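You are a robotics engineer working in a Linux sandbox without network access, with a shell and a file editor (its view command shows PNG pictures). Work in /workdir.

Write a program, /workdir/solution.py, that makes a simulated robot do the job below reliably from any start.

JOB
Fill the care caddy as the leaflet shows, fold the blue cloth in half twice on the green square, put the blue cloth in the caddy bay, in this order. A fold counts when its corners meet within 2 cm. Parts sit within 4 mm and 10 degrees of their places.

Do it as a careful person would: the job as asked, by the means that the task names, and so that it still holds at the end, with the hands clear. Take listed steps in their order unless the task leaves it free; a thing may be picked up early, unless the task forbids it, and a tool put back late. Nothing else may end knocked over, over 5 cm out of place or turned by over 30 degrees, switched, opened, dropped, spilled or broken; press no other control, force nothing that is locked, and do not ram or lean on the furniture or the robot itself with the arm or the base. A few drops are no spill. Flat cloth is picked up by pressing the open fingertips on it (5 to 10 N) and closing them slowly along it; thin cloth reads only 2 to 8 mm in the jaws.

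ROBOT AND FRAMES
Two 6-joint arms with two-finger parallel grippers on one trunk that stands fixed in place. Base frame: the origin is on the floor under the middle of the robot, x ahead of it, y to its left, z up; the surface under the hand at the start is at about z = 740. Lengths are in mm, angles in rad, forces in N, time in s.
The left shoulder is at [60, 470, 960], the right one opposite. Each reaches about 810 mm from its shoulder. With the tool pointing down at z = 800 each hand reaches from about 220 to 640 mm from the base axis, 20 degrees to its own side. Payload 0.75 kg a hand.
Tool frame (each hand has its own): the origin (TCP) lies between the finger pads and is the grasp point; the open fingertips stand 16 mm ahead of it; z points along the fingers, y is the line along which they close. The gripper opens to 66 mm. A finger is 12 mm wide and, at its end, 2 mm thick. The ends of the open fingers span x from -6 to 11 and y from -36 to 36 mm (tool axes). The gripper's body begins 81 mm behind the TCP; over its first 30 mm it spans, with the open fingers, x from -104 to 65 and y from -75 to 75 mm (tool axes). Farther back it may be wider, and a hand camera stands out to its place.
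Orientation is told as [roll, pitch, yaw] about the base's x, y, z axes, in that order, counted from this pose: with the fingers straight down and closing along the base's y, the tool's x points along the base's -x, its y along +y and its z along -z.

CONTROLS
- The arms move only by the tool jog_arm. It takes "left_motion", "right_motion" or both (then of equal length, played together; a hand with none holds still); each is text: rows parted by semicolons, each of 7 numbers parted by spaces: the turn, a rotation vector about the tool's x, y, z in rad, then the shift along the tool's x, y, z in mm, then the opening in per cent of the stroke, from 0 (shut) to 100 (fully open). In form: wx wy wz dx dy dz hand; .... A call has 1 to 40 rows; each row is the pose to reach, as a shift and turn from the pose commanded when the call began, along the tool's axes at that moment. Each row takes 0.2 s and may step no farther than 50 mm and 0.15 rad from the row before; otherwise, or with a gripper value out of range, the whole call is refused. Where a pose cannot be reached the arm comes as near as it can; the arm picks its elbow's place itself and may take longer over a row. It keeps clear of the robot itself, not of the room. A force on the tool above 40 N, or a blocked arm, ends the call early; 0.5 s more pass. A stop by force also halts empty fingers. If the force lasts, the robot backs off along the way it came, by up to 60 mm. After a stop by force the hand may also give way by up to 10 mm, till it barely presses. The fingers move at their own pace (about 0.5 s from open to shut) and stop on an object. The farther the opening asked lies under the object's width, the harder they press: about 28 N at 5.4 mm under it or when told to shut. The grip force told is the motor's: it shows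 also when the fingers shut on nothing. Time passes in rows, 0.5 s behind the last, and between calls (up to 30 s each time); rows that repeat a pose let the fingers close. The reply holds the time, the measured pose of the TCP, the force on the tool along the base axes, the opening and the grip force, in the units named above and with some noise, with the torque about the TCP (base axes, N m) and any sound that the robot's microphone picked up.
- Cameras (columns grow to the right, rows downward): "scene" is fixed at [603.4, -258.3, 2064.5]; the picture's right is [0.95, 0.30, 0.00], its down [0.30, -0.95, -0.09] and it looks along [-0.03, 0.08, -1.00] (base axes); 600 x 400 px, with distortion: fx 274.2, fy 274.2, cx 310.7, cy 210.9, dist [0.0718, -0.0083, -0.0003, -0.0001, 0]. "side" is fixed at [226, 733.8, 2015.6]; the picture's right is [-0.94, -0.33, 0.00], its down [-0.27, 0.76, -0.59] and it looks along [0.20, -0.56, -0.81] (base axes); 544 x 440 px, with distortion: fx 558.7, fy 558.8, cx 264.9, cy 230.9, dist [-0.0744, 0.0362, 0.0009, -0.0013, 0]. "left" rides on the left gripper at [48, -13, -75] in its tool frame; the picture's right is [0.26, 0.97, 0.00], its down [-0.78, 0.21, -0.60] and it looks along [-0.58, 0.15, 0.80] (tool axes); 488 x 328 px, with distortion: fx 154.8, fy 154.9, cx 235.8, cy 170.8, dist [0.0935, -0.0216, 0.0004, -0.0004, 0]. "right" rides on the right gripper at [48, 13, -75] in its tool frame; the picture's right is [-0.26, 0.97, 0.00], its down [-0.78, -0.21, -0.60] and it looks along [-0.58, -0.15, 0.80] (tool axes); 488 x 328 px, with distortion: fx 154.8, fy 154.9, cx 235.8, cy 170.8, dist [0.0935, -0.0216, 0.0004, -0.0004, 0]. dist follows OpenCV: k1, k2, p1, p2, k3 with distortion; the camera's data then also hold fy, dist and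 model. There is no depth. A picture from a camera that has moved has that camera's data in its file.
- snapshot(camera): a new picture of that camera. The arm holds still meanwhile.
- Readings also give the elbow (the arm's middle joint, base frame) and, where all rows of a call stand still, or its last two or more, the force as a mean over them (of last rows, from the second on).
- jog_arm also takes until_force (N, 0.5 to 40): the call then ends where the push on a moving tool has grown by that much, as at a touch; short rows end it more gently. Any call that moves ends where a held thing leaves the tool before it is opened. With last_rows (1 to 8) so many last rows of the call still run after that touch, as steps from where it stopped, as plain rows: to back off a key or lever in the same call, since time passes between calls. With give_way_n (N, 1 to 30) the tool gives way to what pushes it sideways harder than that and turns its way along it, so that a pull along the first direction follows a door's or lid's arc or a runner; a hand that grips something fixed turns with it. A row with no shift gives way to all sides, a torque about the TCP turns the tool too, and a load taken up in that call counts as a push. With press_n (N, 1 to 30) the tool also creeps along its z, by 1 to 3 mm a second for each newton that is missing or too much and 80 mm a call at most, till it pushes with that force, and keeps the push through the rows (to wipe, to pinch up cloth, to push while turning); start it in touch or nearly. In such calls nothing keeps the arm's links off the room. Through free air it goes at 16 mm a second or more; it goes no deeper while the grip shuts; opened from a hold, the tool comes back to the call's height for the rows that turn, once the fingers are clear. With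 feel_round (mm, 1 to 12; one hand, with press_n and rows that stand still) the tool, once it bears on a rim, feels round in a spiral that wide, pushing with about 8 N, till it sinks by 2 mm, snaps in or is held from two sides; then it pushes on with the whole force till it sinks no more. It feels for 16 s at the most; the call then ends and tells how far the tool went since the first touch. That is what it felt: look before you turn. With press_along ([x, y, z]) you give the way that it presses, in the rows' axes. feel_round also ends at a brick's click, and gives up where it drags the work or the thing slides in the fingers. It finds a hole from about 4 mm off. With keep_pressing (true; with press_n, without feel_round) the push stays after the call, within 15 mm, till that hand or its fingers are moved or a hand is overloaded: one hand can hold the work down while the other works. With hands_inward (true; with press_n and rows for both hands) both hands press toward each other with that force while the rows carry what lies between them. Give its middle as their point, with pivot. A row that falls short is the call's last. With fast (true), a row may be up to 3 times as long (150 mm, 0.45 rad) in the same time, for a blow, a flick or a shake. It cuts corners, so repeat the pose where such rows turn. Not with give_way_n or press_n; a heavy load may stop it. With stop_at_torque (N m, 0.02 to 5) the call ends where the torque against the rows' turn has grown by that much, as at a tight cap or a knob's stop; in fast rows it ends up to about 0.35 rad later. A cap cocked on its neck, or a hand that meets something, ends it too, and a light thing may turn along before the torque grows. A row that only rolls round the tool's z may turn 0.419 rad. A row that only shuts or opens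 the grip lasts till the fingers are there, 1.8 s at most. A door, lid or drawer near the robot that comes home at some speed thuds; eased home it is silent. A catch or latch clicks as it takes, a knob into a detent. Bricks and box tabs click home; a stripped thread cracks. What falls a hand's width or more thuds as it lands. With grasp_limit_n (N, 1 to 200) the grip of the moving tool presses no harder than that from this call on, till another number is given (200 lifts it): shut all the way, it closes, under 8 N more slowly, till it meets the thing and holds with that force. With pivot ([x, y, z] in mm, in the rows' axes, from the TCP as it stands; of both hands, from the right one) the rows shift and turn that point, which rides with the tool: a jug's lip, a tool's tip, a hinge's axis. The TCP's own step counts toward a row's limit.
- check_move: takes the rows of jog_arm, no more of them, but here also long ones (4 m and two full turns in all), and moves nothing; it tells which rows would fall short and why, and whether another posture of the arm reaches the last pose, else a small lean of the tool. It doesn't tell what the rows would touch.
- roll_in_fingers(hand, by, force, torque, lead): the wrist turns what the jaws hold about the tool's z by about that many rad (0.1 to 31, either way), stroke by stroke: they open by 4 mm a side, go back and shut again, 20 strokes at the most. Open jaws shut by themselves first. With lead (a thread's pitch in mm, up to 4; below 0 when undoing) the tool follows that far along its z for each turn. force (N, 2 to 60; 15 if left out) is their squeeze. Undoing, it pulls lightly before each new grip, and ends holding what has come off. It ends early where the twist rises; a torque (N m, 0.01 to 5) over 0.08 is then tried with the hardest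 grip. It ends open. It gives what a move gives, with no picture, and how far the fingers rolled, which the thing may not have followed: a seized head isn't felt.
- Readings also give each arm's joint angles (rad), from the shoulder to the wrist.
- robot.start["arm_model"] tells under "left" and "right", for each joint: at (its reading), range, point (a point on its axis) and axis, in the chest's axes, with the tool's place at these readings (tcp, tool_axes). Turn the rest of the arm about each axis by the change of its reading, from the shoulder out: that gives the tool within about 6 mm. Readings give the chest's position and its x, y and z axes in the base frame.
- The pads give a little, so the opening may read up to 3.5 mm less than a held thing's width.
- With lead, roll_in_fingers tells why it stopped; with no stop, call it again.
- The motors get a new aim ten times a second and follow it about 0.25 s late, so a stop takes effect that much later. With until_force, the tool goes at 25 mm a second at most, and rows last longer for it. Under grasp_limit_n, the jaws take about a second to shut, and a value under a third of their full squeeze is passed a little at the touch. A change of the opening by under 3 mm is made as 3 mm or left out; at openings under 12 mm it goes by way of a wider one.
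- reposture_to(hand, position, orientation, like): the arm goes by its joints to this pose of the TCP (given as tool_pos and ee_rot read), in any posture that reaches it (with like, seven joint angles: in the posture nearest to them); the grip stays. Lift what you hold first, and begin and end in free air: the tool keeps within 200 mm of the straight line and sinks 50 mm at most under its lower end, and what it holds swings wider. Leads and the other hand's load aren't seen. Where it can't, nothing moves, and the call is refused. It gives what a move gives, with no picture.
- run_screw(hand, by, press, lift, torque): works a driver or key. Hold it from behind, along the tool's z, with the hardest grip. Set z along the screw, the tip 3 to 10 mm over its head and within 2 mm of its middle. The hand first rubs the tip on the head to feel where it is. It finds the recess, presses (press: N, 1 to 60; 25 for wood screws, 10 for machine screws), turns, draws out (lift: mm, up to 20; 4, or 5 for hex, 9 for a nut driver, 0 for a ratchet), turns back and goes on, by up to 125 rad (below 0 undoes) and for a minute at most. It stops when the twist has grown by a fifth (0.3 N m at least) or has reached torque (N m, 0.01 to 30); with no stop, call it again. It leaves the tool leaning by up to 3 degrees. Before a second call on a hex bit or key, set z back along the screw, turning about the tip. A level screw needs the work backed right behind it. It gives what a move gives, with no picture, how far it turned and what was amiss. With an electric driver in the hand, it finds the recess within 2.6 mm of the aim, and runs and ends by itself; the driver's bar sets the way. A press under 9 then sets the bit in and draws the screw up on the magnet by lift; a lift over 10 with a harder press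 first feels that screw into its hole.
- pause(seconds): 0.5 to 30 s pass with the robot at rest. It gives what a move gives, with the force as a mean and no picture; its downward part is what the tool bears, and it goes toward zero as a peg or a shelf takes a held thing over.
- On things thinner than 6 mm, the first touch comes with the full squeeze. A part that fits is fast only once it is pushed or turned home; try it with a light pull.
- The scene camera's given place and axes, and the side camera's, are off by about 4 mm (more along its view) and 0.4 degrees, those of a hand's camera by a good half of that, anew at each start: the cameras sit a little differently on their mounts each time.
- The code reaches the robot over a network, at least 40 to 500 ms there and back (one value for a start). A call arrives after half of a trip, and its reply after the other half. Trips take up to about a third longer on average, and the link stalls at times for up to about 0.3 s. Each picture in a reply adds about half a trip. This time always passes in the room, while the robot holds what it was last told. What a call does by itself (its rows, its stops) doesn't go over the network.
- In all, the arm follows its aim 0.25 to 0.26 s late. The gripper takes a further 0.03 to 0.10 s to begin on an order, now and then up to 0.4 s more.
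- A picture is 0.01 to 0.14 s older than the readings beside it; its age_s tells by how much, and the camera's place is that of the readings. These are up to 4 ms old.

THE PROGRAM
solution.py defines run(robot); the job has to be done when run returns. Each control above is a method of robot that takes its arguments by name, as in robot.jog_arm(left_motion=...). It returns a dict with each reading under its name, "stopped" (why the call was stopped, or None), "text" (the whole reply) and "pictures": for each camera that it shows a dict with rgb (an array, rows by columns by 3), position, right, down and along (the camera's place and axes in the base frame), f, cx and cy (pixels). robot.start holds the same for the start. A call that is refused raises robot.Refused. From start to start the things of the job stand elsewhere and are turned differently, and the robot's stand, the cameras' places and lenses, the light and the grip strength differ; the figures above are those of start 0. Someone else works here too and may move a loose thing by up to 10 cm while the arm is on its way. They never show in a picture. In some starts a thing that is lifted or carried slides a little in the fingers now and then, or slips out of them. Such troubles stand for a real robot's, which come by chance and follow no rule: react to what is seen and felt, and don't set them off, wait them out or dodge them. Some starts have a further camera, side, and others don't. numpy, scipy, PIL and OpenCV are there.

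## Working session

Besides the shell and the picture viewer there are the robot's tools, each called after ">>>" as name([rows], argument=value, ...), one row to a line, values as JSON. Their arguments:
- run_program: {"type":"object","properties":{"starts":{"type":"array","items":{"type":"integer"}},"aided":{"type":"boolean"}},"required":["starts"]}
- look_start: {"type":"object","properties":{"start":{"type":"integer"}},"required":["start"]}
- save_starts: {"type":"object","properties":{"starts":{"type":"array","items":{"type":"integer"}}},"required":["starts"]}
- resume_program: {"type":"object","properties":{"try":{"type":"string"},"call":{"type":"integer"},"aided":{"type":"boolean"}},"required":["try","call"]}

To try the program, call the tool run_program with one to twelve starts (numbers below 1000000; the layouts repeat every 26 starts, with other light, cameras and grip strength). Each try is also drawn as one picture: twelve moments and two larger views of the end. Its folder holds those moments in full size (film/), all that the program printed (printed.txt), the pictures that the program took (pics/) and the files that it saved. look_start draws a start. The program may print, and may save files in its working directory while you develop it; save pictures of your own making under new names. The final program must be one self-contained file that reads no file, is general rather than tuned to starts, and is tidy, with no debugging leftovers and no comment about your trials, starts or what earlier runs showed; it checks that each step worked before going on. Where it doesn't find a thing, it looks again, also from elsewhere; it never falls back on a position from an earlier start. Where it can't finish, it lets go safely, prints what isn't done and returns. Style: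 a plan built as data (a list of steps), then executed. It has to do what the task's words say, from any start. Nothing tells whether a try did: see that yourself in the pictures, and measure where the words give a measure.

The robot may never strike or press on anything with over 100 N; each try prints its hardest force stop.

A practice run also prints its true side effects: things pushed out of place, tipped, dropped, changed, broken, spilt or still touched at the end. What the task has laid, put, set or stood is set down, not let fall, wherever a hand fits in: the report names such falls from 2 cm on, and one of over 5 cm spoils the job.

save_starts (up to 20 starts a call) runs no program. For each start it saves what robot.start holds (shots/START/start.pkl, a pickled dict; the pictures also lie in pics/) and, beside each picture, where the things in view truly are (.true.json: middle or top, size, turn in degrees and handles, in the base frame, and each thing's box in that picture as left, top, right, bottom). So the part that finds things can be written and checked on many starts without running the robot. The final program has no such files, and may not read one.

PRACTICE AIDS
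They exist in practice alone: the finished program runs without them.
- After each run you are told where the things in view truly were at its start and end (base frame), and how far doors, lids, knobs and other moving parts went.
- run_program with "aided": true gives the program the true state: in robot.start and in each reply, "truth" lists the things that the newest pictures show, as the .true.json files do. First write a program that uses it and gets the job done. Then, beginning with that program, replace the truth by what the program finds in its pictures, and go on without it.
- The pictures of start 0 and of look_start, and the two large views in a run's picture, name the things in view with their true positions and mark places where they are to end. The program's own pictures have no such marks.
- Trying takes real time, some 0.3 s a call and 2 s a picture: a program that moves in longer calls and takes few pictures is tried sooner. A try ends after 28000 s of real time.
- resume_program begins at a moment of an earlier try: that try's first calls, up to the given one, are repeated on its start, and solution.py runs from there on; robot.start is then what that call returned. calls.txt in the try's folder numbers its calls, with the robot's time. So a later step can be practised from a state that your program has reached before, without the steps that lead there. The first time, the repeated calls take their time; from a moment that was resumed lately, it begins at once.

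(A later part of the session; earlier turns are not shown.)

```bash
cd /workdir; cat src/00_head.py src/10_geometry.py src/20_arm.py src/25_gripper.py
```

```text
"""Fill the care caddy, fold the blue cloth twice on the green square and lay it in the caddy's bay.

Lengths are in mm and poses are 4 x 4 matrices in the base frame, unless a name says otherwise.
"""
import copy
import itertools
from dataclasses import dataclass, field

import cv2
import numpy as np
from scipy import ndimage
from scipy.optimize import least_squares
from scipy.spatial.transform import Rotation

TABLE = 740.0                     # height of the table top
DECK = TABLE + 20                 # height of the caddy's top face
FLOOR = TABLE + 4                 # height of the floor of its bay and pockets
UP = np.array([0.0, 0.0, 1.0])


class Trouble(Exception):
    """A step did not work out."""


# ---------------------------------------------------------------- geometry

def turn(vector):
    return cv2.Rodrigues(np.asarray(vector, float))[0]


def turn_vector(matrix):
    return Rotation.from_matrix(matrix[:3, :3]).as_rotvec()


def pose(point=(0, 0, 0), axes=None):
    result = np.eye(4)
    result[:3, 3] = point
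    if axes is not None:
        result[:3, :3] = axes
    return result


def flat_pose(x, y, yaw, z=TABLE):
    return pose([x, y, z], turn([0, 0, yaw]))


def inverse(frame):
    return pose(-frame[:3, :3].T @ frame[:3, 3], frame[:3, :3].T)


def apply(frame, points):
    return np.asarray(points, float) @ frame[:3, :3].T + frame[:3, 3]


def shifted(frame, shift):
    return pose(frame[:3, 3] + shift, frame[:3, :3])


def at_height(frame, height):
    return shifted(frame, (height - frame[2, 3]) * UP)


def carried(tool, before, after, point=(0, 0, 0)):
    """The tool's pose once the frame it holds has that point and its z axis as in the other frame, by the least turn."""
    across = np.cross(before[:3, 2], after[:3, 2])
    swing = turn(unit(across) * np.arctan2(norm(across), before[:3, 2] @ after[:3, 2]))
    return pose(apply(after, point), swing) @ shifted(tool, -apply(before, point))


def blend(first, second, share):
    axes = turn(share * turn_vector(second[:3, :3] @ first[:3, :3].T)) @ first[:3, :3]
    return pose(first[:3, 3] + share * (second[:3, 3] - first[:3, 3]), axes)


def unit(vectors):
    vectors = np.asarray(vectors, float)
    return vectors / np.maximum(np.linalg.norm(vectors, axis=-1, keepdims=True), 1e-9)


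def norm(vector):
    return float(np.linalg.norm(vector))


def bearing(vector):
    """Direction of a vector seen from above, in degrees."""
    return float(np.degrees(np.arctan2(vector[1], vector[0])))


def level(degrees):
    """The horizontal unit vector with that bearing."""
    return np.array([np.cos(np.radians(degrees)), np.sin(np.radians(degrees)), 0.0])


def circle(count):
    angles = np.arange(count) * 2 * np.pi / count
    return np.c_[np.cos(angles), np.sin(angles), np.zeros(count)]


FINGERS_DOWN = np.diag([-1.0, 1.0, -1.0])


def tool_pose(point, heading, tilt=0.0, spin=0.0):
    """Fingers down, then leaning by tilt towards the heading and spun about themselves (degrees)."""
    axes = Rotation.from_euler("ZYZ", [heading, -tilt, spin], degrees=True).as_matrix()
    return pose(point, axes @ FINGERS_DOWN)


# ---------------------------------------------------------------- arms

UPPER_ARM, FOREARM, HAND = 305.85, 300.0, 199.7
UPPER_ARM_RISE = 1.3748           # elevation of the upper arm at joint reading zero
STROKE = 66.0                     # opening of the gripper
JOINTS = [0, 1, 3, 4, 5, 6]       # the robot lists a seventh joint that does not move
SAG = np.radians([0.0, -0.22, -0.17, 0.0, 0.0, 0.0])        # how far a joint's aim has to lead it,
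FRICTION = np.radians([0.17, 0.55, 0.3, 0.3, 0.2, 0.28])    # for its load and in the way it moves
AGILITY = np.radians([0.3, 0.07, 0.14, 0.8, 0.8, 0.8])      # how much of a fine correction each joint takes on
MAX_ROWS = 40


class Arm:
    """One arm: its kinematics, the errors of its readings, and its motions in true coordinates."""

    def __init__(self, robot, name):
        self.robot, self.name = robot, name
        self.sign = 1 if name == "right" else -1
        model = robot.start["arm_model"][name]
        self.shoulder = np.round(robot.start["chest position"], -1) + model["point"][1]
        self.limits = np.array(model["range"])[JOINTS]
        self.errors = np.zeros(15)      # joint offsets, shift of the base, shift and turn of the camera
        self.opening, self.snapped = STROKE, False
        self.drag = 4.0                 # what friction alone reads as an upward force while the tool sinks
        self.white = white_of(robot.start["pictures"][name]["rgb"])
        self.take_readings(robot.start)
        self.command, self.doubt = self.reading, 0.2
        self.mount = self.told_mount = inverse(self.reading) @ camera_pose(robot.start["pictures"][name])

    def take_readings(self, reply):
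        axes = Rotation.from_euler("xyz", reply[f"{self.name}_ee_rot"]).as_matrix() @ FINGERS_DOWN
        self.reading = pose(reply[f"{self.name}_tool_pos"], axes)
        self.joints = np.array(reply[f"{self.name}_joint angles"])[JOINTS]
        self.width = reply[f"{self.name}_gripper_width"]
        self.force = np.array(reply[f"{self.name}_contact_force"])
        self.reply = reply

    def forward(self, joints):
        """The pose of the tool of a faultless arm at these joint angles."""
        sign = self.sign
        axes = turn([0, 0, sign * joints[0]])
        wrist = self.shoulder + axes @ turn([0, joints[1] - UPPER_ARM_RISE, 0])[:, 0] * UPPER_ARM
        axes = axes @ turn([0, joints[1] + joints[2] - np.pi / 2, 0])
        wrist = wrist + axes[:, 0] * FOREARM
        axes = axes @ turn([sign * joints[3], 0, 0]) @ turn([0, joints[4] + np.pi / 2, 0])
        axes = axes @ turn([0, 0, sign * joints[5]])
        return pose(wrist + axes[:, 2] * HAND, axes)

    def backward(self, tool):
        """The joint angles of a faultless arm for this pose, stretched out if it is too far."""
        wrist = tool[:3, 3] - HAND * tool[:3, 2] - self.shoulder
        heading = np.arctan2(wrist[1], wrist[0])
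        span = np.clip(norm(wrist), 60, UPPER_ARM + FOREARM - 1)
        rise = np.arctan2(wrist[2], np.hypot(wrist[0], wrist[1]))
        upper = rise + np.arccos((UPPER_ARM ** 2 + span ** 2 - FOREARM ** 2) / (2 * UPPER_ARM * span))
        fore = rise - np.arccos((FOREARM ** 2 + span ** 2 - UPPER_ARM ** 2) / (2 * FOREARM * span))
        axes = turn([0, 0, heading]) @ turn([0, -fore, 0])
        along, side, above = axes.T @ tool[:3, 2]
        roll, pitch = np.arctan2(side, -above), np.arccos(np.clip(along, -1, 1))
        rest = (axes @ turn([roll, 0, 0]) @ turn([0, pitch + np.pi / 2, 0])).T @ tool[:3, 0]
        shoulder = UPPER_ARM_RISE - upper
        return np.array([self.sign * heading, shoulder, np.pi / 2 - shoulder - fore,
                         self.sign * roll, pitch, self.sign * np.arctan2(rest[1], rest[0])])

    def true_pose(self, joints, errors=None):
        errors = self.errors if errors is None else errors
        return shifted(self.forward(joints + errors[:6]), errors[6:9])

    def corrected(self, reading, joints, errors=None):
        """Where the tool truly is when it is read at this pose."""
        return self.true_pose(joints, errors) @ inverse(self.forward(joints)) @ reading

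    def true_mount(self, errors=None):
        errors = self.errors if errors is None else errors
        return pose(self.mount[:3, 3] + errors[9:12], turn(errors[12:15]) @ self.mount[:3, :3])

    def joints_for(self, tool):
        """The joint readings at which the tool truly has this pose."""
        return self.backward(shifted(tool, -self.errors[6:9])) - self.errors[:6]

    @property
    def tool(self):
        return self.corrected(self.reading, self.joints)

    def heading_to(self, point):
        return bearing(np.asarray(point)[:2] - self.shoulder[:2])

    def slack(self, tool):
        """How far this pose is inside the arm's comfortable range (mm, or as much at the joints)."""
        joints = self.joints_for(tool)
        span = norm(tool[:3, 3] - HAND * tool[:3, 2] - self.shoulder - self.errors[6:9])
        room = min(np.min(joints - self.limits[:, 0]), np.min(self.limits[:, 1] - joints)) - 0.1
        wrist = min(joints[4] - 0.3, 2.2 - abs(joints[3]))
        return min(592 - span, 150 * min(room, wrist))

    def jog(self, path, openings=None, **options):
        """Send the arm through these joint readings, one for each row."""
        openings = [self.opening] * len(path) if openings is None else list(openings)
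        for first in range(0, len(path), MAX_ROWS):
            rows, back = [], inverse(self.command)
            for joints, opening in zip(path[first:first + MAX_ROWS], openings[first:]):
                goal = self.forward(joints)
                step = back @ goal
                rows.append(" ".join(f"{v:.4f}" for v in
                                     (*turn_vector(step), *step[:3, 3], 100 * opening / STROKE)))
            self.take_readings(self.robot.jog_arm(**{f"{self.name}_motion": ";".join(rows)}, **options))
            self.opening = opening
            self.snapped |= any(sound in self.reply["text"] for sound in ("snap", "click"))
            # Rows count from the robot's own aim, which it moves untold when it halts or presses.
            halted = self.reply["stopped"] or "out of reach" in self.reply["text"]
            self.command = self.reading if halted else goal
            if "press_n" in options and not halted:
                sunk = self.reading[2, 3] - 1.8 * options["press_n"] - goal[2, 3]
                along = goal[:3, :3] @ options.get("press_along", UP)
                self.command = shifted(goal, along * sunk / along[2])
            self.doubt = 1.0 if halted or "press_n" in options else self.doubt
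            if halted:
                return False
        return True

    def aim(self):
        return self.backward(self.command)

    def free_move(self, way, speed):
        """A move through free air; how far it ends from its goal tells where the robot's aim has got to."""
        arrived = self.follow(way, speed)
        if arrived:
            miss = self.reading @ inverse(self.forward(way(1)))
            self.command = blend(self.command, miss @ self.command, self.doubt)
            self.doubt = max(self.doubt / (1 + self.doubt), 0.2)
        return arrived

    def follow(self, way, speed, keep_lead=False, **options):
        """Move along way(0..1), which gives joint readings, easing in and out."""
        shares = np.linspace(0, 1, 41)
        samples = [self.forward(way(s)) for s in shares]
        times = np.cumsum([0] + [max(norm(b[:3, 3] - a[:3, 3]) / min(speed * 0.2, 44),
                                     norm(turn_vector(b @ inverse(a))) / 0.125, 1e-6)
                                 for a, b in zip(samples, samples[1:])])
        count = int(np.ceil(times[-1])) + 3
        pace = np.minimum(np.minimum(np.arange(1, count + 1), np.arange(count, 0, -1)) / 2.5, 1)
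        first_lead, path = self.aim() - way(0), []
        for row, s in enumerate(np.interp(np.cumsum(pace) / pace.sum(), times / times[-1], shares)):
            moving = np.clip((way(s) - way(max(s - 0.1, 0))) / np.radians(0.1), -1, 1)
            taken_up = 0 if keep_lead else min((row + 1) / 4, 1)
            path.append(way(s) + (1 - taken_up) * first_lead + taken_up * (SAG + moving * FRICTION))
        return self.jog(path, **options)

    def arc(self, first, last):
        """The shortest way of the joints between two poses, lifted where it would dip under its ends."""
        start, goal, heights = self.joints_for(first), self.joints_for(last), (first[2, 3], last[2, 3])

        def way(s):
            between = self.true_pose(start + s * (goal - start))
            return self.joints_for(shifted(between, UP * max(np.interp(s, (0, 1), heights) - between[2, 3], 0)))
        return way

    def swing(self, tool, speed=220):
        return self.free_move(self.arc(self.tool, tool), speed)

    def lift(self, height, speed=150):
        """Go straight up to a height."""
        tool = self.tool
        return self.free_move(lambda s: self.joints_for(shifted(tool, s * (height - tool[2, 3]) * UP)), speed)

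    def trace(self, way, speed=150, **options):
        """Move the tool through the poses way(0..1), beginning where it is."""
        return self.follow(lambda s: self.joints_for(way(s)), speed, **options)

    def line(self, tool, speed=150, **options):
        start = self.tool
        return self.trace(lambda s: blend(start, tool, s), speed, **options)

    def creep(self, shift, speed=30, **options):
        """Go on by a short straight step with the joints loaded as they are."""
        return self.line(shifted(self.tool, shift), speed, keep_lead=True, **options)

    def miss(self, tool, point, allowed, at=None):
        """How far the tool is from a pose: a point of it seen from above, and its axes, in shares of what is allowed."""
        at = self.tool if at is None else at
        across, lean = allowed
        return np.r_[(apply(tool, point) - apply(at, point))[:2] / across,
                     np.degrees(turn_vector(tool @ inverse(at))) / [lean, lean, 2.0]]

    def steer(self, tool, point, allowed, sink=0.0):
        """One step against the miss, and down by sink; the wrist, which sticks least, does the most."""
        here = self.true_pose(self.joints)
        slopes = np.array([self.miss(tool, point, allowed, here) -
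                           self.miss(tool, point, allowed, self.true_pose(self.joints + 1e-3 * step))
                           for step in np.diag(AGILITY)]).T / 1e-3
        change = AGILITY * (slopes.T @ np.linalg.solve(slopes @ slopes.T + 0.1 * np.eye(5), self.miss(tool, point, allowed)))
        change *= 0.85 * min(1, np.radians(3) / np.abs(change).max())
        if sink:
            there = self.true_pose(self.joints + change)
            change = self.joints_for(shifted(there, (apply(here, point) - apply(there, point) - sink)[2] * UP)) - self.joints
        way = np.sign(change) * (np.abs(change) > np.radians(0.06))
        lead = self.aim() - self.joints
        return self.jog([self.aim() + change + way * np.clip(0.6 * FRICTION - way * (lead - SAG), 0, 1.5 * FRICTION)])

    def settle(self, tool, point, allowed, tries=6):
        """Work off what friction leaves of the miss; allowed holds mm across and degrees of lean."""
        for _ in range(tries):
            miss = self.miss(tool, point, allowed)
            if max(norm(miss[:2]), norm(miss[2:4]), abs(miss[4])) < 1:
                return True
            self.steer(tool, point, allowed)
        return False

    def lower(self, tool, point, allowed, push=4.0, step=4.0):
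        """Steer down to a pose in short steps, until it is reached, something snaps or it takes more than push (N)."""
        def gap():
            return (apply(self.tool, point) - apply(tool, point))[2]

        for _ in range(int(gap() / step + push / 2) + 6):
            before = gap()
            if before < 1.0 or self.snapped or not self.steer(tool, point, allowed, min(before, step)):
                return
            print("      step gap %.1f drag %.1f" % (gap(), self.drag), (apply(self.tool, point) - apply(tool, point))[:2], self.force)
            if before - gap() > 0.6 * step:
                self.drag += 0.25 * np.clip(self.force[2] - self.drag, -2, 2)
            elif self.force[2] > self.drag + push:
                return

    def set_opening(self, opening, rows=1, **options):
        openings = np.linspace(self.opening, opening, rows + 1)[1:]
        return self.jog([self.aim()] * rows, openings, **options)

    def look(self):
        return Picture(self.robot.snapshot(camera=self.name)["pictures"][self.name], self)


# ---------------------------------------------------------------- the gripper's shape and what it must keep off

FINGERTIP = 16.0
FINGER_SECTIONS = np.array([      # in the tool frame: z, least x, greatest x, inner face, outer face
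    (FINGERTIP, -4, 9, 0, 3), (-28, -17, 21, 2, 19), (-40, -23, 29, 3, 25), (-56, -25, 29, 4, 26),
    (-60, -19, 22, 4, 25), (-81, -19, 22, 4, 23)], float)


def finger_corners(width, side):
    """The four corners of each cross-section of one finger."""
    return np.array([[(x, side * (width / 2 + y), z) for x in (low, high) for y in (inner, outer)]
                     for z, low, high, inner, outer in FINGER_SECTIONS])


def finger_mask(picture):
    """Where the fingers hide the room from their hand's camera."""
    mask = np.zeros(picture.size, np.uint8)
    for side in (-1, 1):
        sections = picture.pixels(apply(picture.tool, finger_corners(picture.width, side)))
        for pair in zip(sections, sections[1:]):
            cv2.fillConvexPoly(mask, cv2.convexHull(np.vstack(pair).round().astype(np.int32)), 255)
    return cv2.dilate(mask, np.ones((5, 5), np.uint8))


def box_points(*ranges, spacing=16):
    axes = [np.linspace(low, high, int((high - low) / spacing) + 2) for low, high in ranges]
    points = np.stack(np.meshgrid(*axes), -1).reshape(-1, 3)
    return points[np.any((points == points.min(0)) | (points == points.max(0)), 1)]


HAND_POINTS = np.vstack([box_points((-25, 27), (-75, 75), (-102, -81)),                 # rail
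                         box_points((-40, 25), (-30, 30), (-200, -102), spacing=30),    # motor and wrist
                         box_points((40, 65), (-24, 24), (-95, -70)),                   # camera
                         box_points((-108, -55), (-22, 22), (-140, -95), spacing=22)])  # bracket


def finger_points(width):
    """Points on the outer faces and the edges of both fingers."""
    points = []
    for side in (-1, 1):
        corners = finger_corners(width, side)
        corners = np.concatenate([corners, corners[:, 1::2].mean(1, keepdims=True)], 1)
        for first, second in zip(corners, corners[1:]):
            points += list(np.linspace(first, second, int((first[0, 2] - second[0, 2]) / 8) + 1, endpoint=False))
    return np.vstack(points)


@dataclass
class Block:
    """A box to keep off, or with round set an upright cylinder in its frame."""
    frame: np.ndarray
    half: tuple
    round: bool = False

    def distance(self, points):
        local = np.abs(apply(inverse(self.frame), points))
        if self.round:
            local = np.stack([np.hypot(local[..., 0], local[..., 1]), local[..., 2]], -1)
        beyond = local - self.half
        return np.linalg.norm(np.maximum(beyond, 0), axis=-1) + np.minimum(beyond.max(-1), 0)


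def clearance(points, blocks):
    return min(float(block.distance(points).min()) for block in blocks)


ROBOT_BLOCKS = [Block(pose([0, 0, 600]), (195, 700, 250)),
                *(Block(pose([60, y, 900]), (125, 130), round=True) for y in (470, -470))]
```

```bash
cd /workdir; cat src/30_picture.py src/40_calibration.py
```

```text
# ---------------------------------------------------------------- pictures

def camera_pose(data):
    u, _, vt = np.linalg.svd(np.array([data["right"], data["down"], data["along"]], float).T)
    return pose(data["position"], u @ vt)


def white_of(rgb):
    """How a camera renders the light grey of the table, judged from the pale things in one picture."""
    pixels = rgb.reshape(-1, 3)[::5].astype(np.float32)
    bright, dim = pixels.max(1), pixels.min(1)
    pale = (bright - dim < 0.25 * bright) & (bright < 253)
    if pale.sum() < 200:
        return np.full(3, max(np.percentile(bright, 90), 60), np.float32)
    cast = np.median(pixels[pale & (dim >= np.percentile(dim[pale], 75))], 0)
    return np.float32(cast / cast.mean() * max(np.percentile(dim, 94), 120))


class Picture:
    """A picture with its camera, scaled to make the table white; one from a hand follows its arm's calibration."""

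    def __init__(self, data, arm=None):
        self.focal = np.array([data["f"], data.get("fy", data["f"])], float)
        self.centre = np.array([data["cx"], data["cy"]], float) - 0.5
        self.dist = np.array(data.get("dist", np.zeros(5)), float)
        self.camera = camera_pose(data)
        self.arm = arm
        self.raw = data["rgb"]
        self.size = self.raw.shape[:2]
        if arm:
            self.reading, self.joints, self.width = self.camera @ inverse(arm.told_mount), arm.joints, arm.width
            self.update()
        else:
            self.hidden, self.rgb = np.zeros(self.size, np.uint8), self.raw / white_of(self.raw)

    def update(self):
        self.tool = self.arm.corrected(self.reading, self.joints)
        self.camera = self.tool @ self.arm.true_mount()
        self.hidden, self.rgb = finger_mask(self), self.raw / self.arm.white

    @property
    def eye(self):
        return self.camera[:3, 3]

    def pixels(self, points, camera=None):
        local = apply(inverse(self.camera if camera is None else camera), points)
        depth = np.maximum(local[..., 2], 0.05 * np.hypot(local[..., 0], local[..., 1]) + 1e-6)
        x, y = local[..., 0] / depth, local[..., 1] / depth
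        k1, k2, p1, p2, k3 = self.dist
        r2 = np.minimum(x * x + y * y, 3.6)
        gain = 1 + r2 * (k1 + r2 * (k2 + r2 * k3))
        bent = np.stack([x * gain + 2 * p1 * x * y + p2 * (r2 + 2 * x * x),
                         y * gain + p1 * (r2 + 2 * y * y) + 2 * p2 * x * y], -1)
        return bent * self.focal + self.centre

    def rays(self, pixels):
        flat = (np.asarray(pixels, float).reshape(-1, 2) - self.centre) / self.focal
        flat = cv2.undistortPointsIter(flat[:, None], np.eye(3), self.dist, None, None, (3, 30, 1e-9))[:, 0]
        return unit(np.c_[flat, np.ones(len(flat))] @ self.camera[:3, :3].T)

    def on_plane(self, pixels, z):
        rays = self.rays(pixels)
        return self.eye + rays * (z - self.eye[2]) / np.minimum(rays[:, 2:], -1e-3)

    def sample(self, layer, pixels, outside=0.0):
        flat = pixels.reshape(-1, 2).astype(np.float32)
        count = len(flat)
        flat = np.resize(flat, (count // 1024 + 1, 1024, 2))
        values = cv2.remap(layer, flat, None, cv2.INTER_LINEAR, borderValue=(outside,) * 4)
        return values.reshape(-1, *layer.shape[2:])[:count].reshape(pixels.shape[:-1] + layer.shape[2:])

    def shows(self, pixels):
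        return self.sample(self.hidden, pixels, 255) == 0

    def find_edges(self, edges, reach):
        """Look across each expected edge for the place where its colour signal falls off."""
        at = self.pixels(edges.points)
        along = self.pixels(edges.points + 0.1 * edges.tangents) - at
        across = unit(np.c_[-along[:, 1], along[:, 0]])
        across *= np.sign(np.sum(across * (self.pixels(edges.points + 0.1 * edges.normals) - at), 1))[:, None]
        steps = np.arange(-reach - 1.5, reach + 1.51, 0.25)
        probes = at[:, None] + across[:, None] * steps[:, None]
        signal = np.einsum("nsc,nc->ns", self.sample(self.rgb, probes), edges.colours[:, :3])
        signal = np.maximum(signal + edges.colours[:, 3:], -0.03)
        fall = ndimage.gaussian_filter1d(signal[:, :-8] - signal[:, 8:], 1.5, axis=1)
        steps, rows = steps[4:-4], np.arange(len(at))
        peaks = np.zeros(fall.shape, bool)
        peaks[:, 1:-1] = (fall[:, 1:-1] >= fall[:, :-2]) & (fall[:, 1:-1] > fall[:, 2:])
        best = np.argmax(fall * peaks * np.exp(-0.5 * (steps / reach) ** 2), 1).clip(1, len(steps) - 2)
        before, peak, after = (fall[rows, best + k] for k in (-1, 0, 1))
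        offset = steps[best] + 0.25 * np.clip(0.5 * (before - after) / np.minimum(before - 2 * peak + after, -1e-6), -1, 1)
        visible = self.shows(probes[:, ::3]).all(1)
        return EdgeHits(at + across * offset[:, None], across, visible, visible & peaks[rows, best] & (peak > 0.035))


@dataclass
class Edges:
    """Points on expected edges; each one's colour signal is higher behind its normal than ahead of it."""
    points: np.ndarray
    tangents: np.ndarray
    normals: np.ndarray
    colours: np.ndarray

    @staticmethod
    def of(points, tangents, normals, colour):
        shape = np.shape(points)
        return Edges(*(np.broadcast_to(np.asarray(a, float), shape) for a in (points, tangents, normals)),
                     np.tile(SIGNALS[colour], (shape[0], 1)))

    @staticmethod
    def join(parts):
        return Edges(*(np.vstack(arrays) for arrays in zip(*(vars(part).values() for part in parts))))

    def moved(self, frame):
        axes = frame[:3, :3].T
        return Edges(apply(frame, self.points), self.tangents @ axes, self.normals @ axes, self.colours)

    def only(self, chosen):
        return Edges(*(array[chosen] for array in vars(self).values()))


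@dataclass
class EdgeHits:
    pixels: np.ndarray
    across: np.ndarray
    visible: np.ndarray
    found: np.ndarray

    def misses(self, pixels):
        return np.sum((pixels - self.pixels) * self.across, 1)[self.found]


SIGNALS = {                       # weights of red, green, blue and one that make a colour stand out from the table
    "red": (1.0, -0.6, -0.4, 0), "yellow": (0.5, 0.5, -1.0, 0), "purple": (0.6, -1.1, 0.5, 0),
    "orange": (1.0, 0.0, -1.0, 0), "green": (-1.0, 1.3, -0.3, 0), "blue": (-0.6, -0.4, 1.0, 0),
    "dark": (-0.33, -0.34, -0.33, 1), "light": (0.33, 0.34, 0.33, 0),
}


def signal_of(rgb, colour):
    return rgb @ np.float32(SIGNALS[colour][:3]) + SIGNALS[colour][3]


def rim(centre, radius, colour, count=24):
    around = circle(count)
    return Edges.of(np.asarray(centre) + radius * around, np.cross(UP, around), around, colour)


def rectangle(half_x, half_y, colour, spacing):
    sides = []
    for normal, depth, half in (((1, 0, 0), half_x, half_y), ((-1, 0, 0), half_x, half_y),
                                ((0, 1, 0), half_y, half_x), ((0, -1, 0), half_y, half_x)):
        tangent = np.cross(UP, normal)
        places = np.arange(-half + spacing / 2, half, spacing)[:, None]
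        sides.append(Edges.of(depth * np.array(normal) + places * tangent, tangent, normal, colour))
    return Edges.join(sides)


def descend(misses, values, tolerance, rounds=2):
    """Robust least squares for values that are expected within about one of zero."""
    for _ in range(rounds):
        miss = misses(values)
        if not len(miss):
            break
        slopes = np.array([misses(values + 1e-3 * step) - miss for step in np.eye(len(values))]).T / 1e-3
        weights = 1 / (1 + (miss / (tolerance + np.median(np.abs(miss)))) ** 2) / max(tolerance, 1) ** 2
        normal = slopes.T @ (weights[:, None] * slopes) + np.eye(len(values))
        values = values - np.linalg.solve(normal, slopes.T @ (weights * miss) + values)
    return values


def fit(edges_of, guess, pictures, spread, reaches, axes=np.eye(3)):
    """The pose near the guess at which a thing's edges lie on those in the pictures, and the share that then do.

    edges_of(eye) gives them in its own frame; spread tells how far it may be off along and about the axes (mm, degrees).
    """
    def frame_at(values):
        shift, twist = np.reshape(values * spread, (2, 3)) @ axes.T
        return pose(guess[:3, 3] + shift, turn(np.radians(twist)) @ guess[:3, :3])

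    def misses(values):
        frame = frame_at(values)
        return np.concatenate([hits.misses(picture.pixels(apply(frame, points))) for picture, points, hits in terms])

    values = np.zeros(6)
    for reach in reaches:
        terms, frame = [], frame_at(values)
        for picture in pictures:
            edges = edges_of(apply(inverse(frame), picture.eye))
            terms.append((picture, edges.points, picture.find_edges(edges.moved(frame), reach)))
        values = descend(misses, values, reach / 4)
    visible = sum(hits.visible.sum() for _, _, hits in terms)
    return frame_at(values), np.sum(np.abs(misses(values)) < 0.8) / max(visible, 12)


# ---------------------------------------------------------------- caddy, green square and calibration

CADDY_HALF = (95.0, 150.0)        # in the caddy's frame the bay lies towards -y, the pockets towards +y
HOLES = {"tub": (45.0, 117.8, 23.5), "bottle": (-45.0, 117.8, 17.25),           # x, y, radius
         "red": (60.0, 61.2, 11.25), "yellow": (0.0, 61.2, 11.25), "purple": (-60.0, 61.2, 11.25)}
RING_COLOURS = ("red", "yellow", "purple")
RING_RADIUS = 16.0
BAY_CENTRE, BAY_HALF = np.array([0.0, -55.0, 0.0]), 90.0
SQUARE_HALF = 300.0
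SQUARE_EDGES = rectangle(SQUARE_HALF, SQUARE_HALF, "green", 15)


def caddy_edges(eye, holes=HOLES):
    """The caddy's edges in its own frame, without those whose near wall would blur them."""
    parts = []
    for name, (x, y, radius) in ((name, HOLES[name]) for name in holes):
        if name in RING_COLOURS:
            hole = rim((x, y, 0), radius, name)
            parts += [rim((x, y, 0), RING_RADIUS, name),
                      Edges(hole.points, hole.tangents, -hole.normals, hole.colours)]
        else:
            parts.append(rim((x, y, 0), radius, "dark", 32))
    outline = rectangle(*CADDY_HALF, "dark", 10)
    facing = np.sum((eye - outline.points) * outline.normals, 1) > 0
    return Edges.join(parts + [outline.only(~facing)])


def leaflet_block(caddy):
    """The room behind the caddy, where the leaflet leans."""
    foot = caddy @ pose([CADDY_HALF[0] + 20, -100, TABLE - DECK], turn([0, np.radians(27), 0]))
    return Block(foot @ pose([100, 0, 150]), (100, 380, 150))


def table_grid(x_range, y_range, step, z):
    x, y = np.meshgrid(np.arange(*x_range, step), np.arange(*y_range, step), indexing="ij")
    return np.stack([x, y, np.full(x.shape, z)], -1)


def find_caddy(picture):
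    """The caddy's pose from its three coloured rings, with a score, as this picture alone shows it."""
    step = 2.0
    grid = table_grid((200, 900), (-300, 550), step, DECK)
    pixels = picture.pixels(grid)
    rgb = picture.sample(picture.rgb, pixels) * picture.shows(pixels)[..., None]
    distance = np.hypot(*np.mgrid[-12:13, -12:13]) * step
    on, inside, outside = (np.float32(m / m.sum()) for m in
                           (abs(distance - 13.6) < 2.6, distance < 7, abs(distance - 22) < 2.5))
    dark = np.clip((0.85 - cv2.filter2D(rgb.min(2), -1, outside)) * 4, 0, 1)
    peaks = {}
    for colour in RING_COLOURS:
        signal = signal_of(rgb, colour).clip(0)
        ring, core, surround = (cv2.filter2D(signal, -1, kernel) for kernel in (on, inside, outside))
        score = (ring - np.maximum(core, surround)) * dark
        found = np.argwhere((score == ndimage.maximum_filter(score, 9)) & (score > 0.015))
        peaks[colour] = sorted(((score[i, j], *grid[i, j]) for i, j in found), reverse=True)[:6]
    best = 0.0, None
    for triple in itertools.product(*peaks.values()):
        scores, (red, yellow, purple) = np.array(triple)[:, 0], np.array(triple)[:, 1:]
        score = np.prod(scores) ** (1 / 3)
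        if 95 < norm(red - purple) < 150 and norm(yellow - (red + purple) / 2) < 6 and score > best[0]:
            yaw = np.radians(bearing(red - purple))
            centre = yellow - turn([0, 0, yaw]) @ [*HOLES["yellow"][:2], 0]
            best = score, (flat_pose(*centre[:2], yaw, DECK), picture.pixels(np.array([red, yellow, purple])))
    return best


def find_square(pictures):
    """The green square's pose: where a square of its size covers most green and is rimmed by least."""
    step = 5.0
    grid = table_grid((0, 1200), (-1300, 200), step, TABLE)
    green = np.zeros(grid.shape[:2], np.float32)
    for picture in pictures:
        pixels = picture.pixels(grid)
        rgb = picture.sample(picture.rgb, pixels)
        seen = picture.shows(pixels) & (rgb.max(2) > 0.3) & (signal_of(rgb, "blue") < 0.15)
        green += np.where(signal_of(rgb, "green") > 0.18 * rgb.max(2), 1, -1) * seen
    offsets = np.stack(np.mgrid[-88:89, -88:89], -1) * step
    best = 0.0, None
    for yaw in np.radians(np.arange(-44, 45, 2)):
        kernel = np.float32(np.abs(offsets @ turn([0, 0, yaw])[:2, :2]).max(2) < SQUARE_HALF)
        score = cv2.filter2D(green, -1, kernel / kernel.sum(), borderType=cv2.BORDER_CONSTANT)
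        if score.max() > best[0]:
            best = score.max(), flat_pose(*grid.reshape(-1, 3)[score.argmax(), :2], yaw)
    return best[1] if best[0] > 0.4 else None


def find_mount(arm, pictures):
    """Correct the camera's place on the hand by where the open fingers show in its pictures."""
    outlines = []
    for side in (-1, 1):
        for start, end, normal in (((7.8, 2.8, 16), (17.0, 20.9, -28), (1, 0.5, 0)),
                                   ((-0.7, -0.2, 16), (-16.3, 4.1, -28), (-0.3, -1, 0))):
            points = (np.linspace(start, end, 45)[12:] + [0, pictures[0].width / 2, 0]) * [1, side, 1]
            outlines.append(Edges.of(points, unit(points[1] - points[0]), np.multiply(normal, [1, side, 1]), "dark"))
    blur = copy.copy(pictures[0])
    blur.rgb, blur.hidden, blur.camera = np.mean([p.rgb for p in pictures], 0), 0 * blur.hidden, arm.mount
    hand, _ = fit(lambda eye: Edges.join(outlines), np.eye(4), [blur], (2.5, 2, 4, 0.1, 0.1, 0.1), (12, 8, 5, 3, 2))
    arm.mount = inverse(hand) @ arm.mount


ERROR_SCALE = np.r_[np.radians([2, 1, 1, 5, 3, 3]), 5, 5, 1.0, 0.5, 0.5, 0.5, np.radians([0.25] * 3)]


class Calibration:
    """Finds the errors of both arms' readings together with the places of the caddy and the square."""

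    def __init__(self, arms, caddy, square):
        self.arms, self.guesses = arms, (caddy, square)
        self.pictures, self.rings = [], []
        self.values = np.zeros(15 * len(arms) + 6)

    def unpack(self, values):
        errors = {arm: values[15 * k:15 * k + 15] * ERROR_SCALE for k, arm in enumerate(self.arms)}
        marks = [guess @ flat_pose(15 * x, 15 * y, 0.04 * yaw, 0)
                 for guess, (x, y, yaw) in zip(self.guesses, values[-6:].reshape(2, 3))]
        return errors, marks

    def add(self, picture):
        """Take in a picture; its rings, where they show, give the first rough correction."""
        picture.update()
        self.pictures.append(picture)
        score, found = find_caddy(picture)
        if score > 0.06 and norm(found[0][:3, 3] - self.guesses[0][:3, 3]) < 120:
            centres = [[*HOLES[colour][:2], 0] for colour in RING_COLOURS]
            self.rings.append((picture, 0, centres, lambda at: 3 * (at - found[1]).ravel()))
            self.solve(self.rings, 3.0)

    def refine(self, reaches=(30, 20, 14, 10, 7, 5, 3.5, 2.5, 1.5)):
        """Fit the edges from coarse to fine; returns for each arm the share of visible edge points that fit."""
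        for reach in reaches:
            terms, fitting = [], {arm: [] for arm in self.arms}
            for picture in self.pictures:
                caddy, square = self.unpack(self.values)[1]
                marks = [(1, square, SQUARE_EDGES)]
                if reach < 15:
                    marks.append((0, caddy, caddy_edges(apply(inverse(caddy), picture.eye), HOLES if reach < 6 else ())))
                for index, mark, edges in marks:
                    edges = edges.only(np.linalg.norm(apply(mark, edges.points) - picture.eye, axis=1) < 650)
                    if len(edges.points):
                        hits = picture.find_edges(edges.moved(mark), reach)
                        terms.append((picture, index, edges.points, hits.misses))
                        good = np.sum(np.abs(hits.misses(picture.pixels(apply(mark, edges.points)))) < 0.8)
                        fitting[picture.arm].append((good, hits.visible.sum()))
            self.solve(terms + self.rings * (reach > 3), reach / 4, rounds=2)
        return {arm: good / max(visible, 1) for arm in self.arms for good, visible in [np.sum(fitting[arm], 0)]}

    def balance(self):
        """Take each camera's white from the table beside the caddy."""
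        points = apply(self.caddy, table_grid((-220, -110), (-120, 150), 8, TABLE - DECK).reshape(-1, 3))
        for arm in self.arms:
            seen = np.vstack([p.sample(p.raw, p.pixels(points))[p.shows(p.pixels(points))]
                              for p in self.pictures if p.arm is arm]).astype(np.float32)
            if len(seen) > 200:
                arm.white = np.median(seen[seen.min(1) >= np.percentile(seen.min(1), 50)], 0)
        for picture in self.pictures:
            picture.update()

    def solve(self, terms, tolerance, rounds=3):
        def misses(values):
            errors, marks = self.unpack(values)
            cameras = {p: p.arm.corrected(p.reading, p.joints, errors[p.arm]) @ p.arm.true_mount(errors[p.arm])
                       for p in {term[0] for term in terms}}
            return np.concatenate([measure(picture.pixels(apply(marks[index], points), cameras[picture]))
                                   for picture, index, points, measure in terms])

        self.values = descend(misses, self.values, tolerance, rounds)
        errors, (self.caddy, self.square) = self.unpack(self.values)
        for arm in self.arms:
            arm.errors = errors[arm]
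        for picture in self.pictures:
            picture.update()


TRAVEL = TABLE + 170              # at this height of the tool everything on the table is passed over


def views(arm, target, blocks, spins, gazes, heights):
    """Poses from which the hand's camera looks down on the target, gaze degrees beside the tool's axis."""
    for swing, tilt, spin, gaze, height in itertools.product((-25, 0, 25), (-20, -5, 10, 25, 40), spins, gazes, heights):
        tool = tool_pose((0, 0, 0), arm.heading_to(target) + swing, tilt, spin)
        sight = tool[:3, :3] @ turn([0, -np.radians(gaze), 0])[:, 2]
        eye = apply(tool, arm.mount[:3, 3])
        tool = shifted(tool, target - (target[2] - height - eye[2]) / min(sight[2], -0.01) * sight - eye)
        joints = arm.joints_for(tool)
        if (sight[2] < -0.6 and tool[0, 3] > 290 and arm.slack(tool) > 5 and abs(joints[3]) < 1.25
                and clearance(apply(tool, np.vstack([HAND_POINTS, [0, 0, FINGERTIP]])), blocks) > 45):
            yield tool, joints, sight


def unlike_views(arm, target, count, blocks):
    """Some views of the target from postures as unlike as can be."""
    options = [(joints * [4, 2, 2, 2, 1.5, 1], tool) for tool, joints, _ in
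               views(arm, target, blocks, range(-120, 121, 30), (5, 28), (TRAVEL, TRAVEL + 70))]
    chosen = sorted(options, key=lambda option: abs(option[0][3]) + abs(option[0][5]))[:1]
    while 0 < len(chosen) < min(count, len(options)):
        chosen.append(max(options, key=lambda option: min(norm(option[0] - c[0]) for c in chosen)))
    return [tool for _, tool in sorted(chosen, key=lambda option: option[0][5])]


def best_view(arm, target, blocks, height=TRAVEL + 30, sight=(0.2, 0, -1), gazes=(15,)):
    """The view of the target that comes nearest to the wanted line of sight, if there is any."""
    options = [(np.degrees(np.arccos(min(has @ unit(sight), 1))) + 8 * abs(joints[3]) + 5 * abs(joints[5]), tool)
               for tool, joints, has in views(arm, target, blocks, range(-90, 91, 30), gazes, (height,))]
    return min(options, key=lambda option: option[0])[1] if options else None


def park(arm):
    """Lift the hand and take it aside, out of the other's way."""
    rise(arm)
    heading = 0 if arm.name == "left" else -25
    arm.swing(tool_pose(arm.shoulder + 290 * level(heading) + [0, 0, 40], heading))


def rise(arm, height=TRAVEL):
    if arm.tool[2, 3] < height - 15:
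        arm.lift(height)


def calibrate(robot, left, right):
    """Look at the caddy and the square from many sides until the arms' errors are known."""
    pictures = [Picture(data, {"left": left, "right": right}.get(name))
                for name, data in robot.start["pictures"].items()]
    park(right)
    caddy = square = None
    for y in (200, 50, 350, -50, None):
        score, found = max(map(find_caddy, pictures), key=lambda result: result[0])
        caddy = found[0] if score > 0.08 else None
        square = find_square(pictures)
        if y is None or (caddy is not None and square is not None):
            break
        left.swing(tool_pose([380, y, TRAVEL + 70], -20))
        pictures += [left.look(), right.look(), Picture(robot.snapshot(camera="scene")["pictures"]["scene"])]
    if caddy is None or square is None:
        raise Trouble("the caddy or the green square is not to be seen")
    calibration = Calibration((left, right), caddy, square)
    holes = apply(caddy, [0, 80, 0])
    corners = sorted(apply(square, [(x, y, 0) for x in (-260, 260) for y in (-260, 260)]),
                     key=lambda corner: corner[0])[:2]
    for arm, targets in ((left, [(holes, 7)]), (right, [(apply(caddy, [0, 20, 0]), 4)] + [(corner, 3) for corner in corners])):
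        pictures = []
        for target, count in targets:
            for tool in unlike_views(arm, target, count, ROBOT_BLOCKS + [leaflet_block(caddy)]):
                arm.swing(tool)
                pictures.append(arm.look())
        park(arm)
        find_mount(arm, pictures)
        for picture in pictures:
            calibration.add(picture)
    calibration.balance()
    shares = calibration.refine()
    print(f"calibrated on {len(calibration.pictures)} pictures;",
          ", ".join(f"{share:.0%} of the {arm.name} camera's edges fit" for arm, share in shares.items()))
    calibration.rings = []
    return calibration
```

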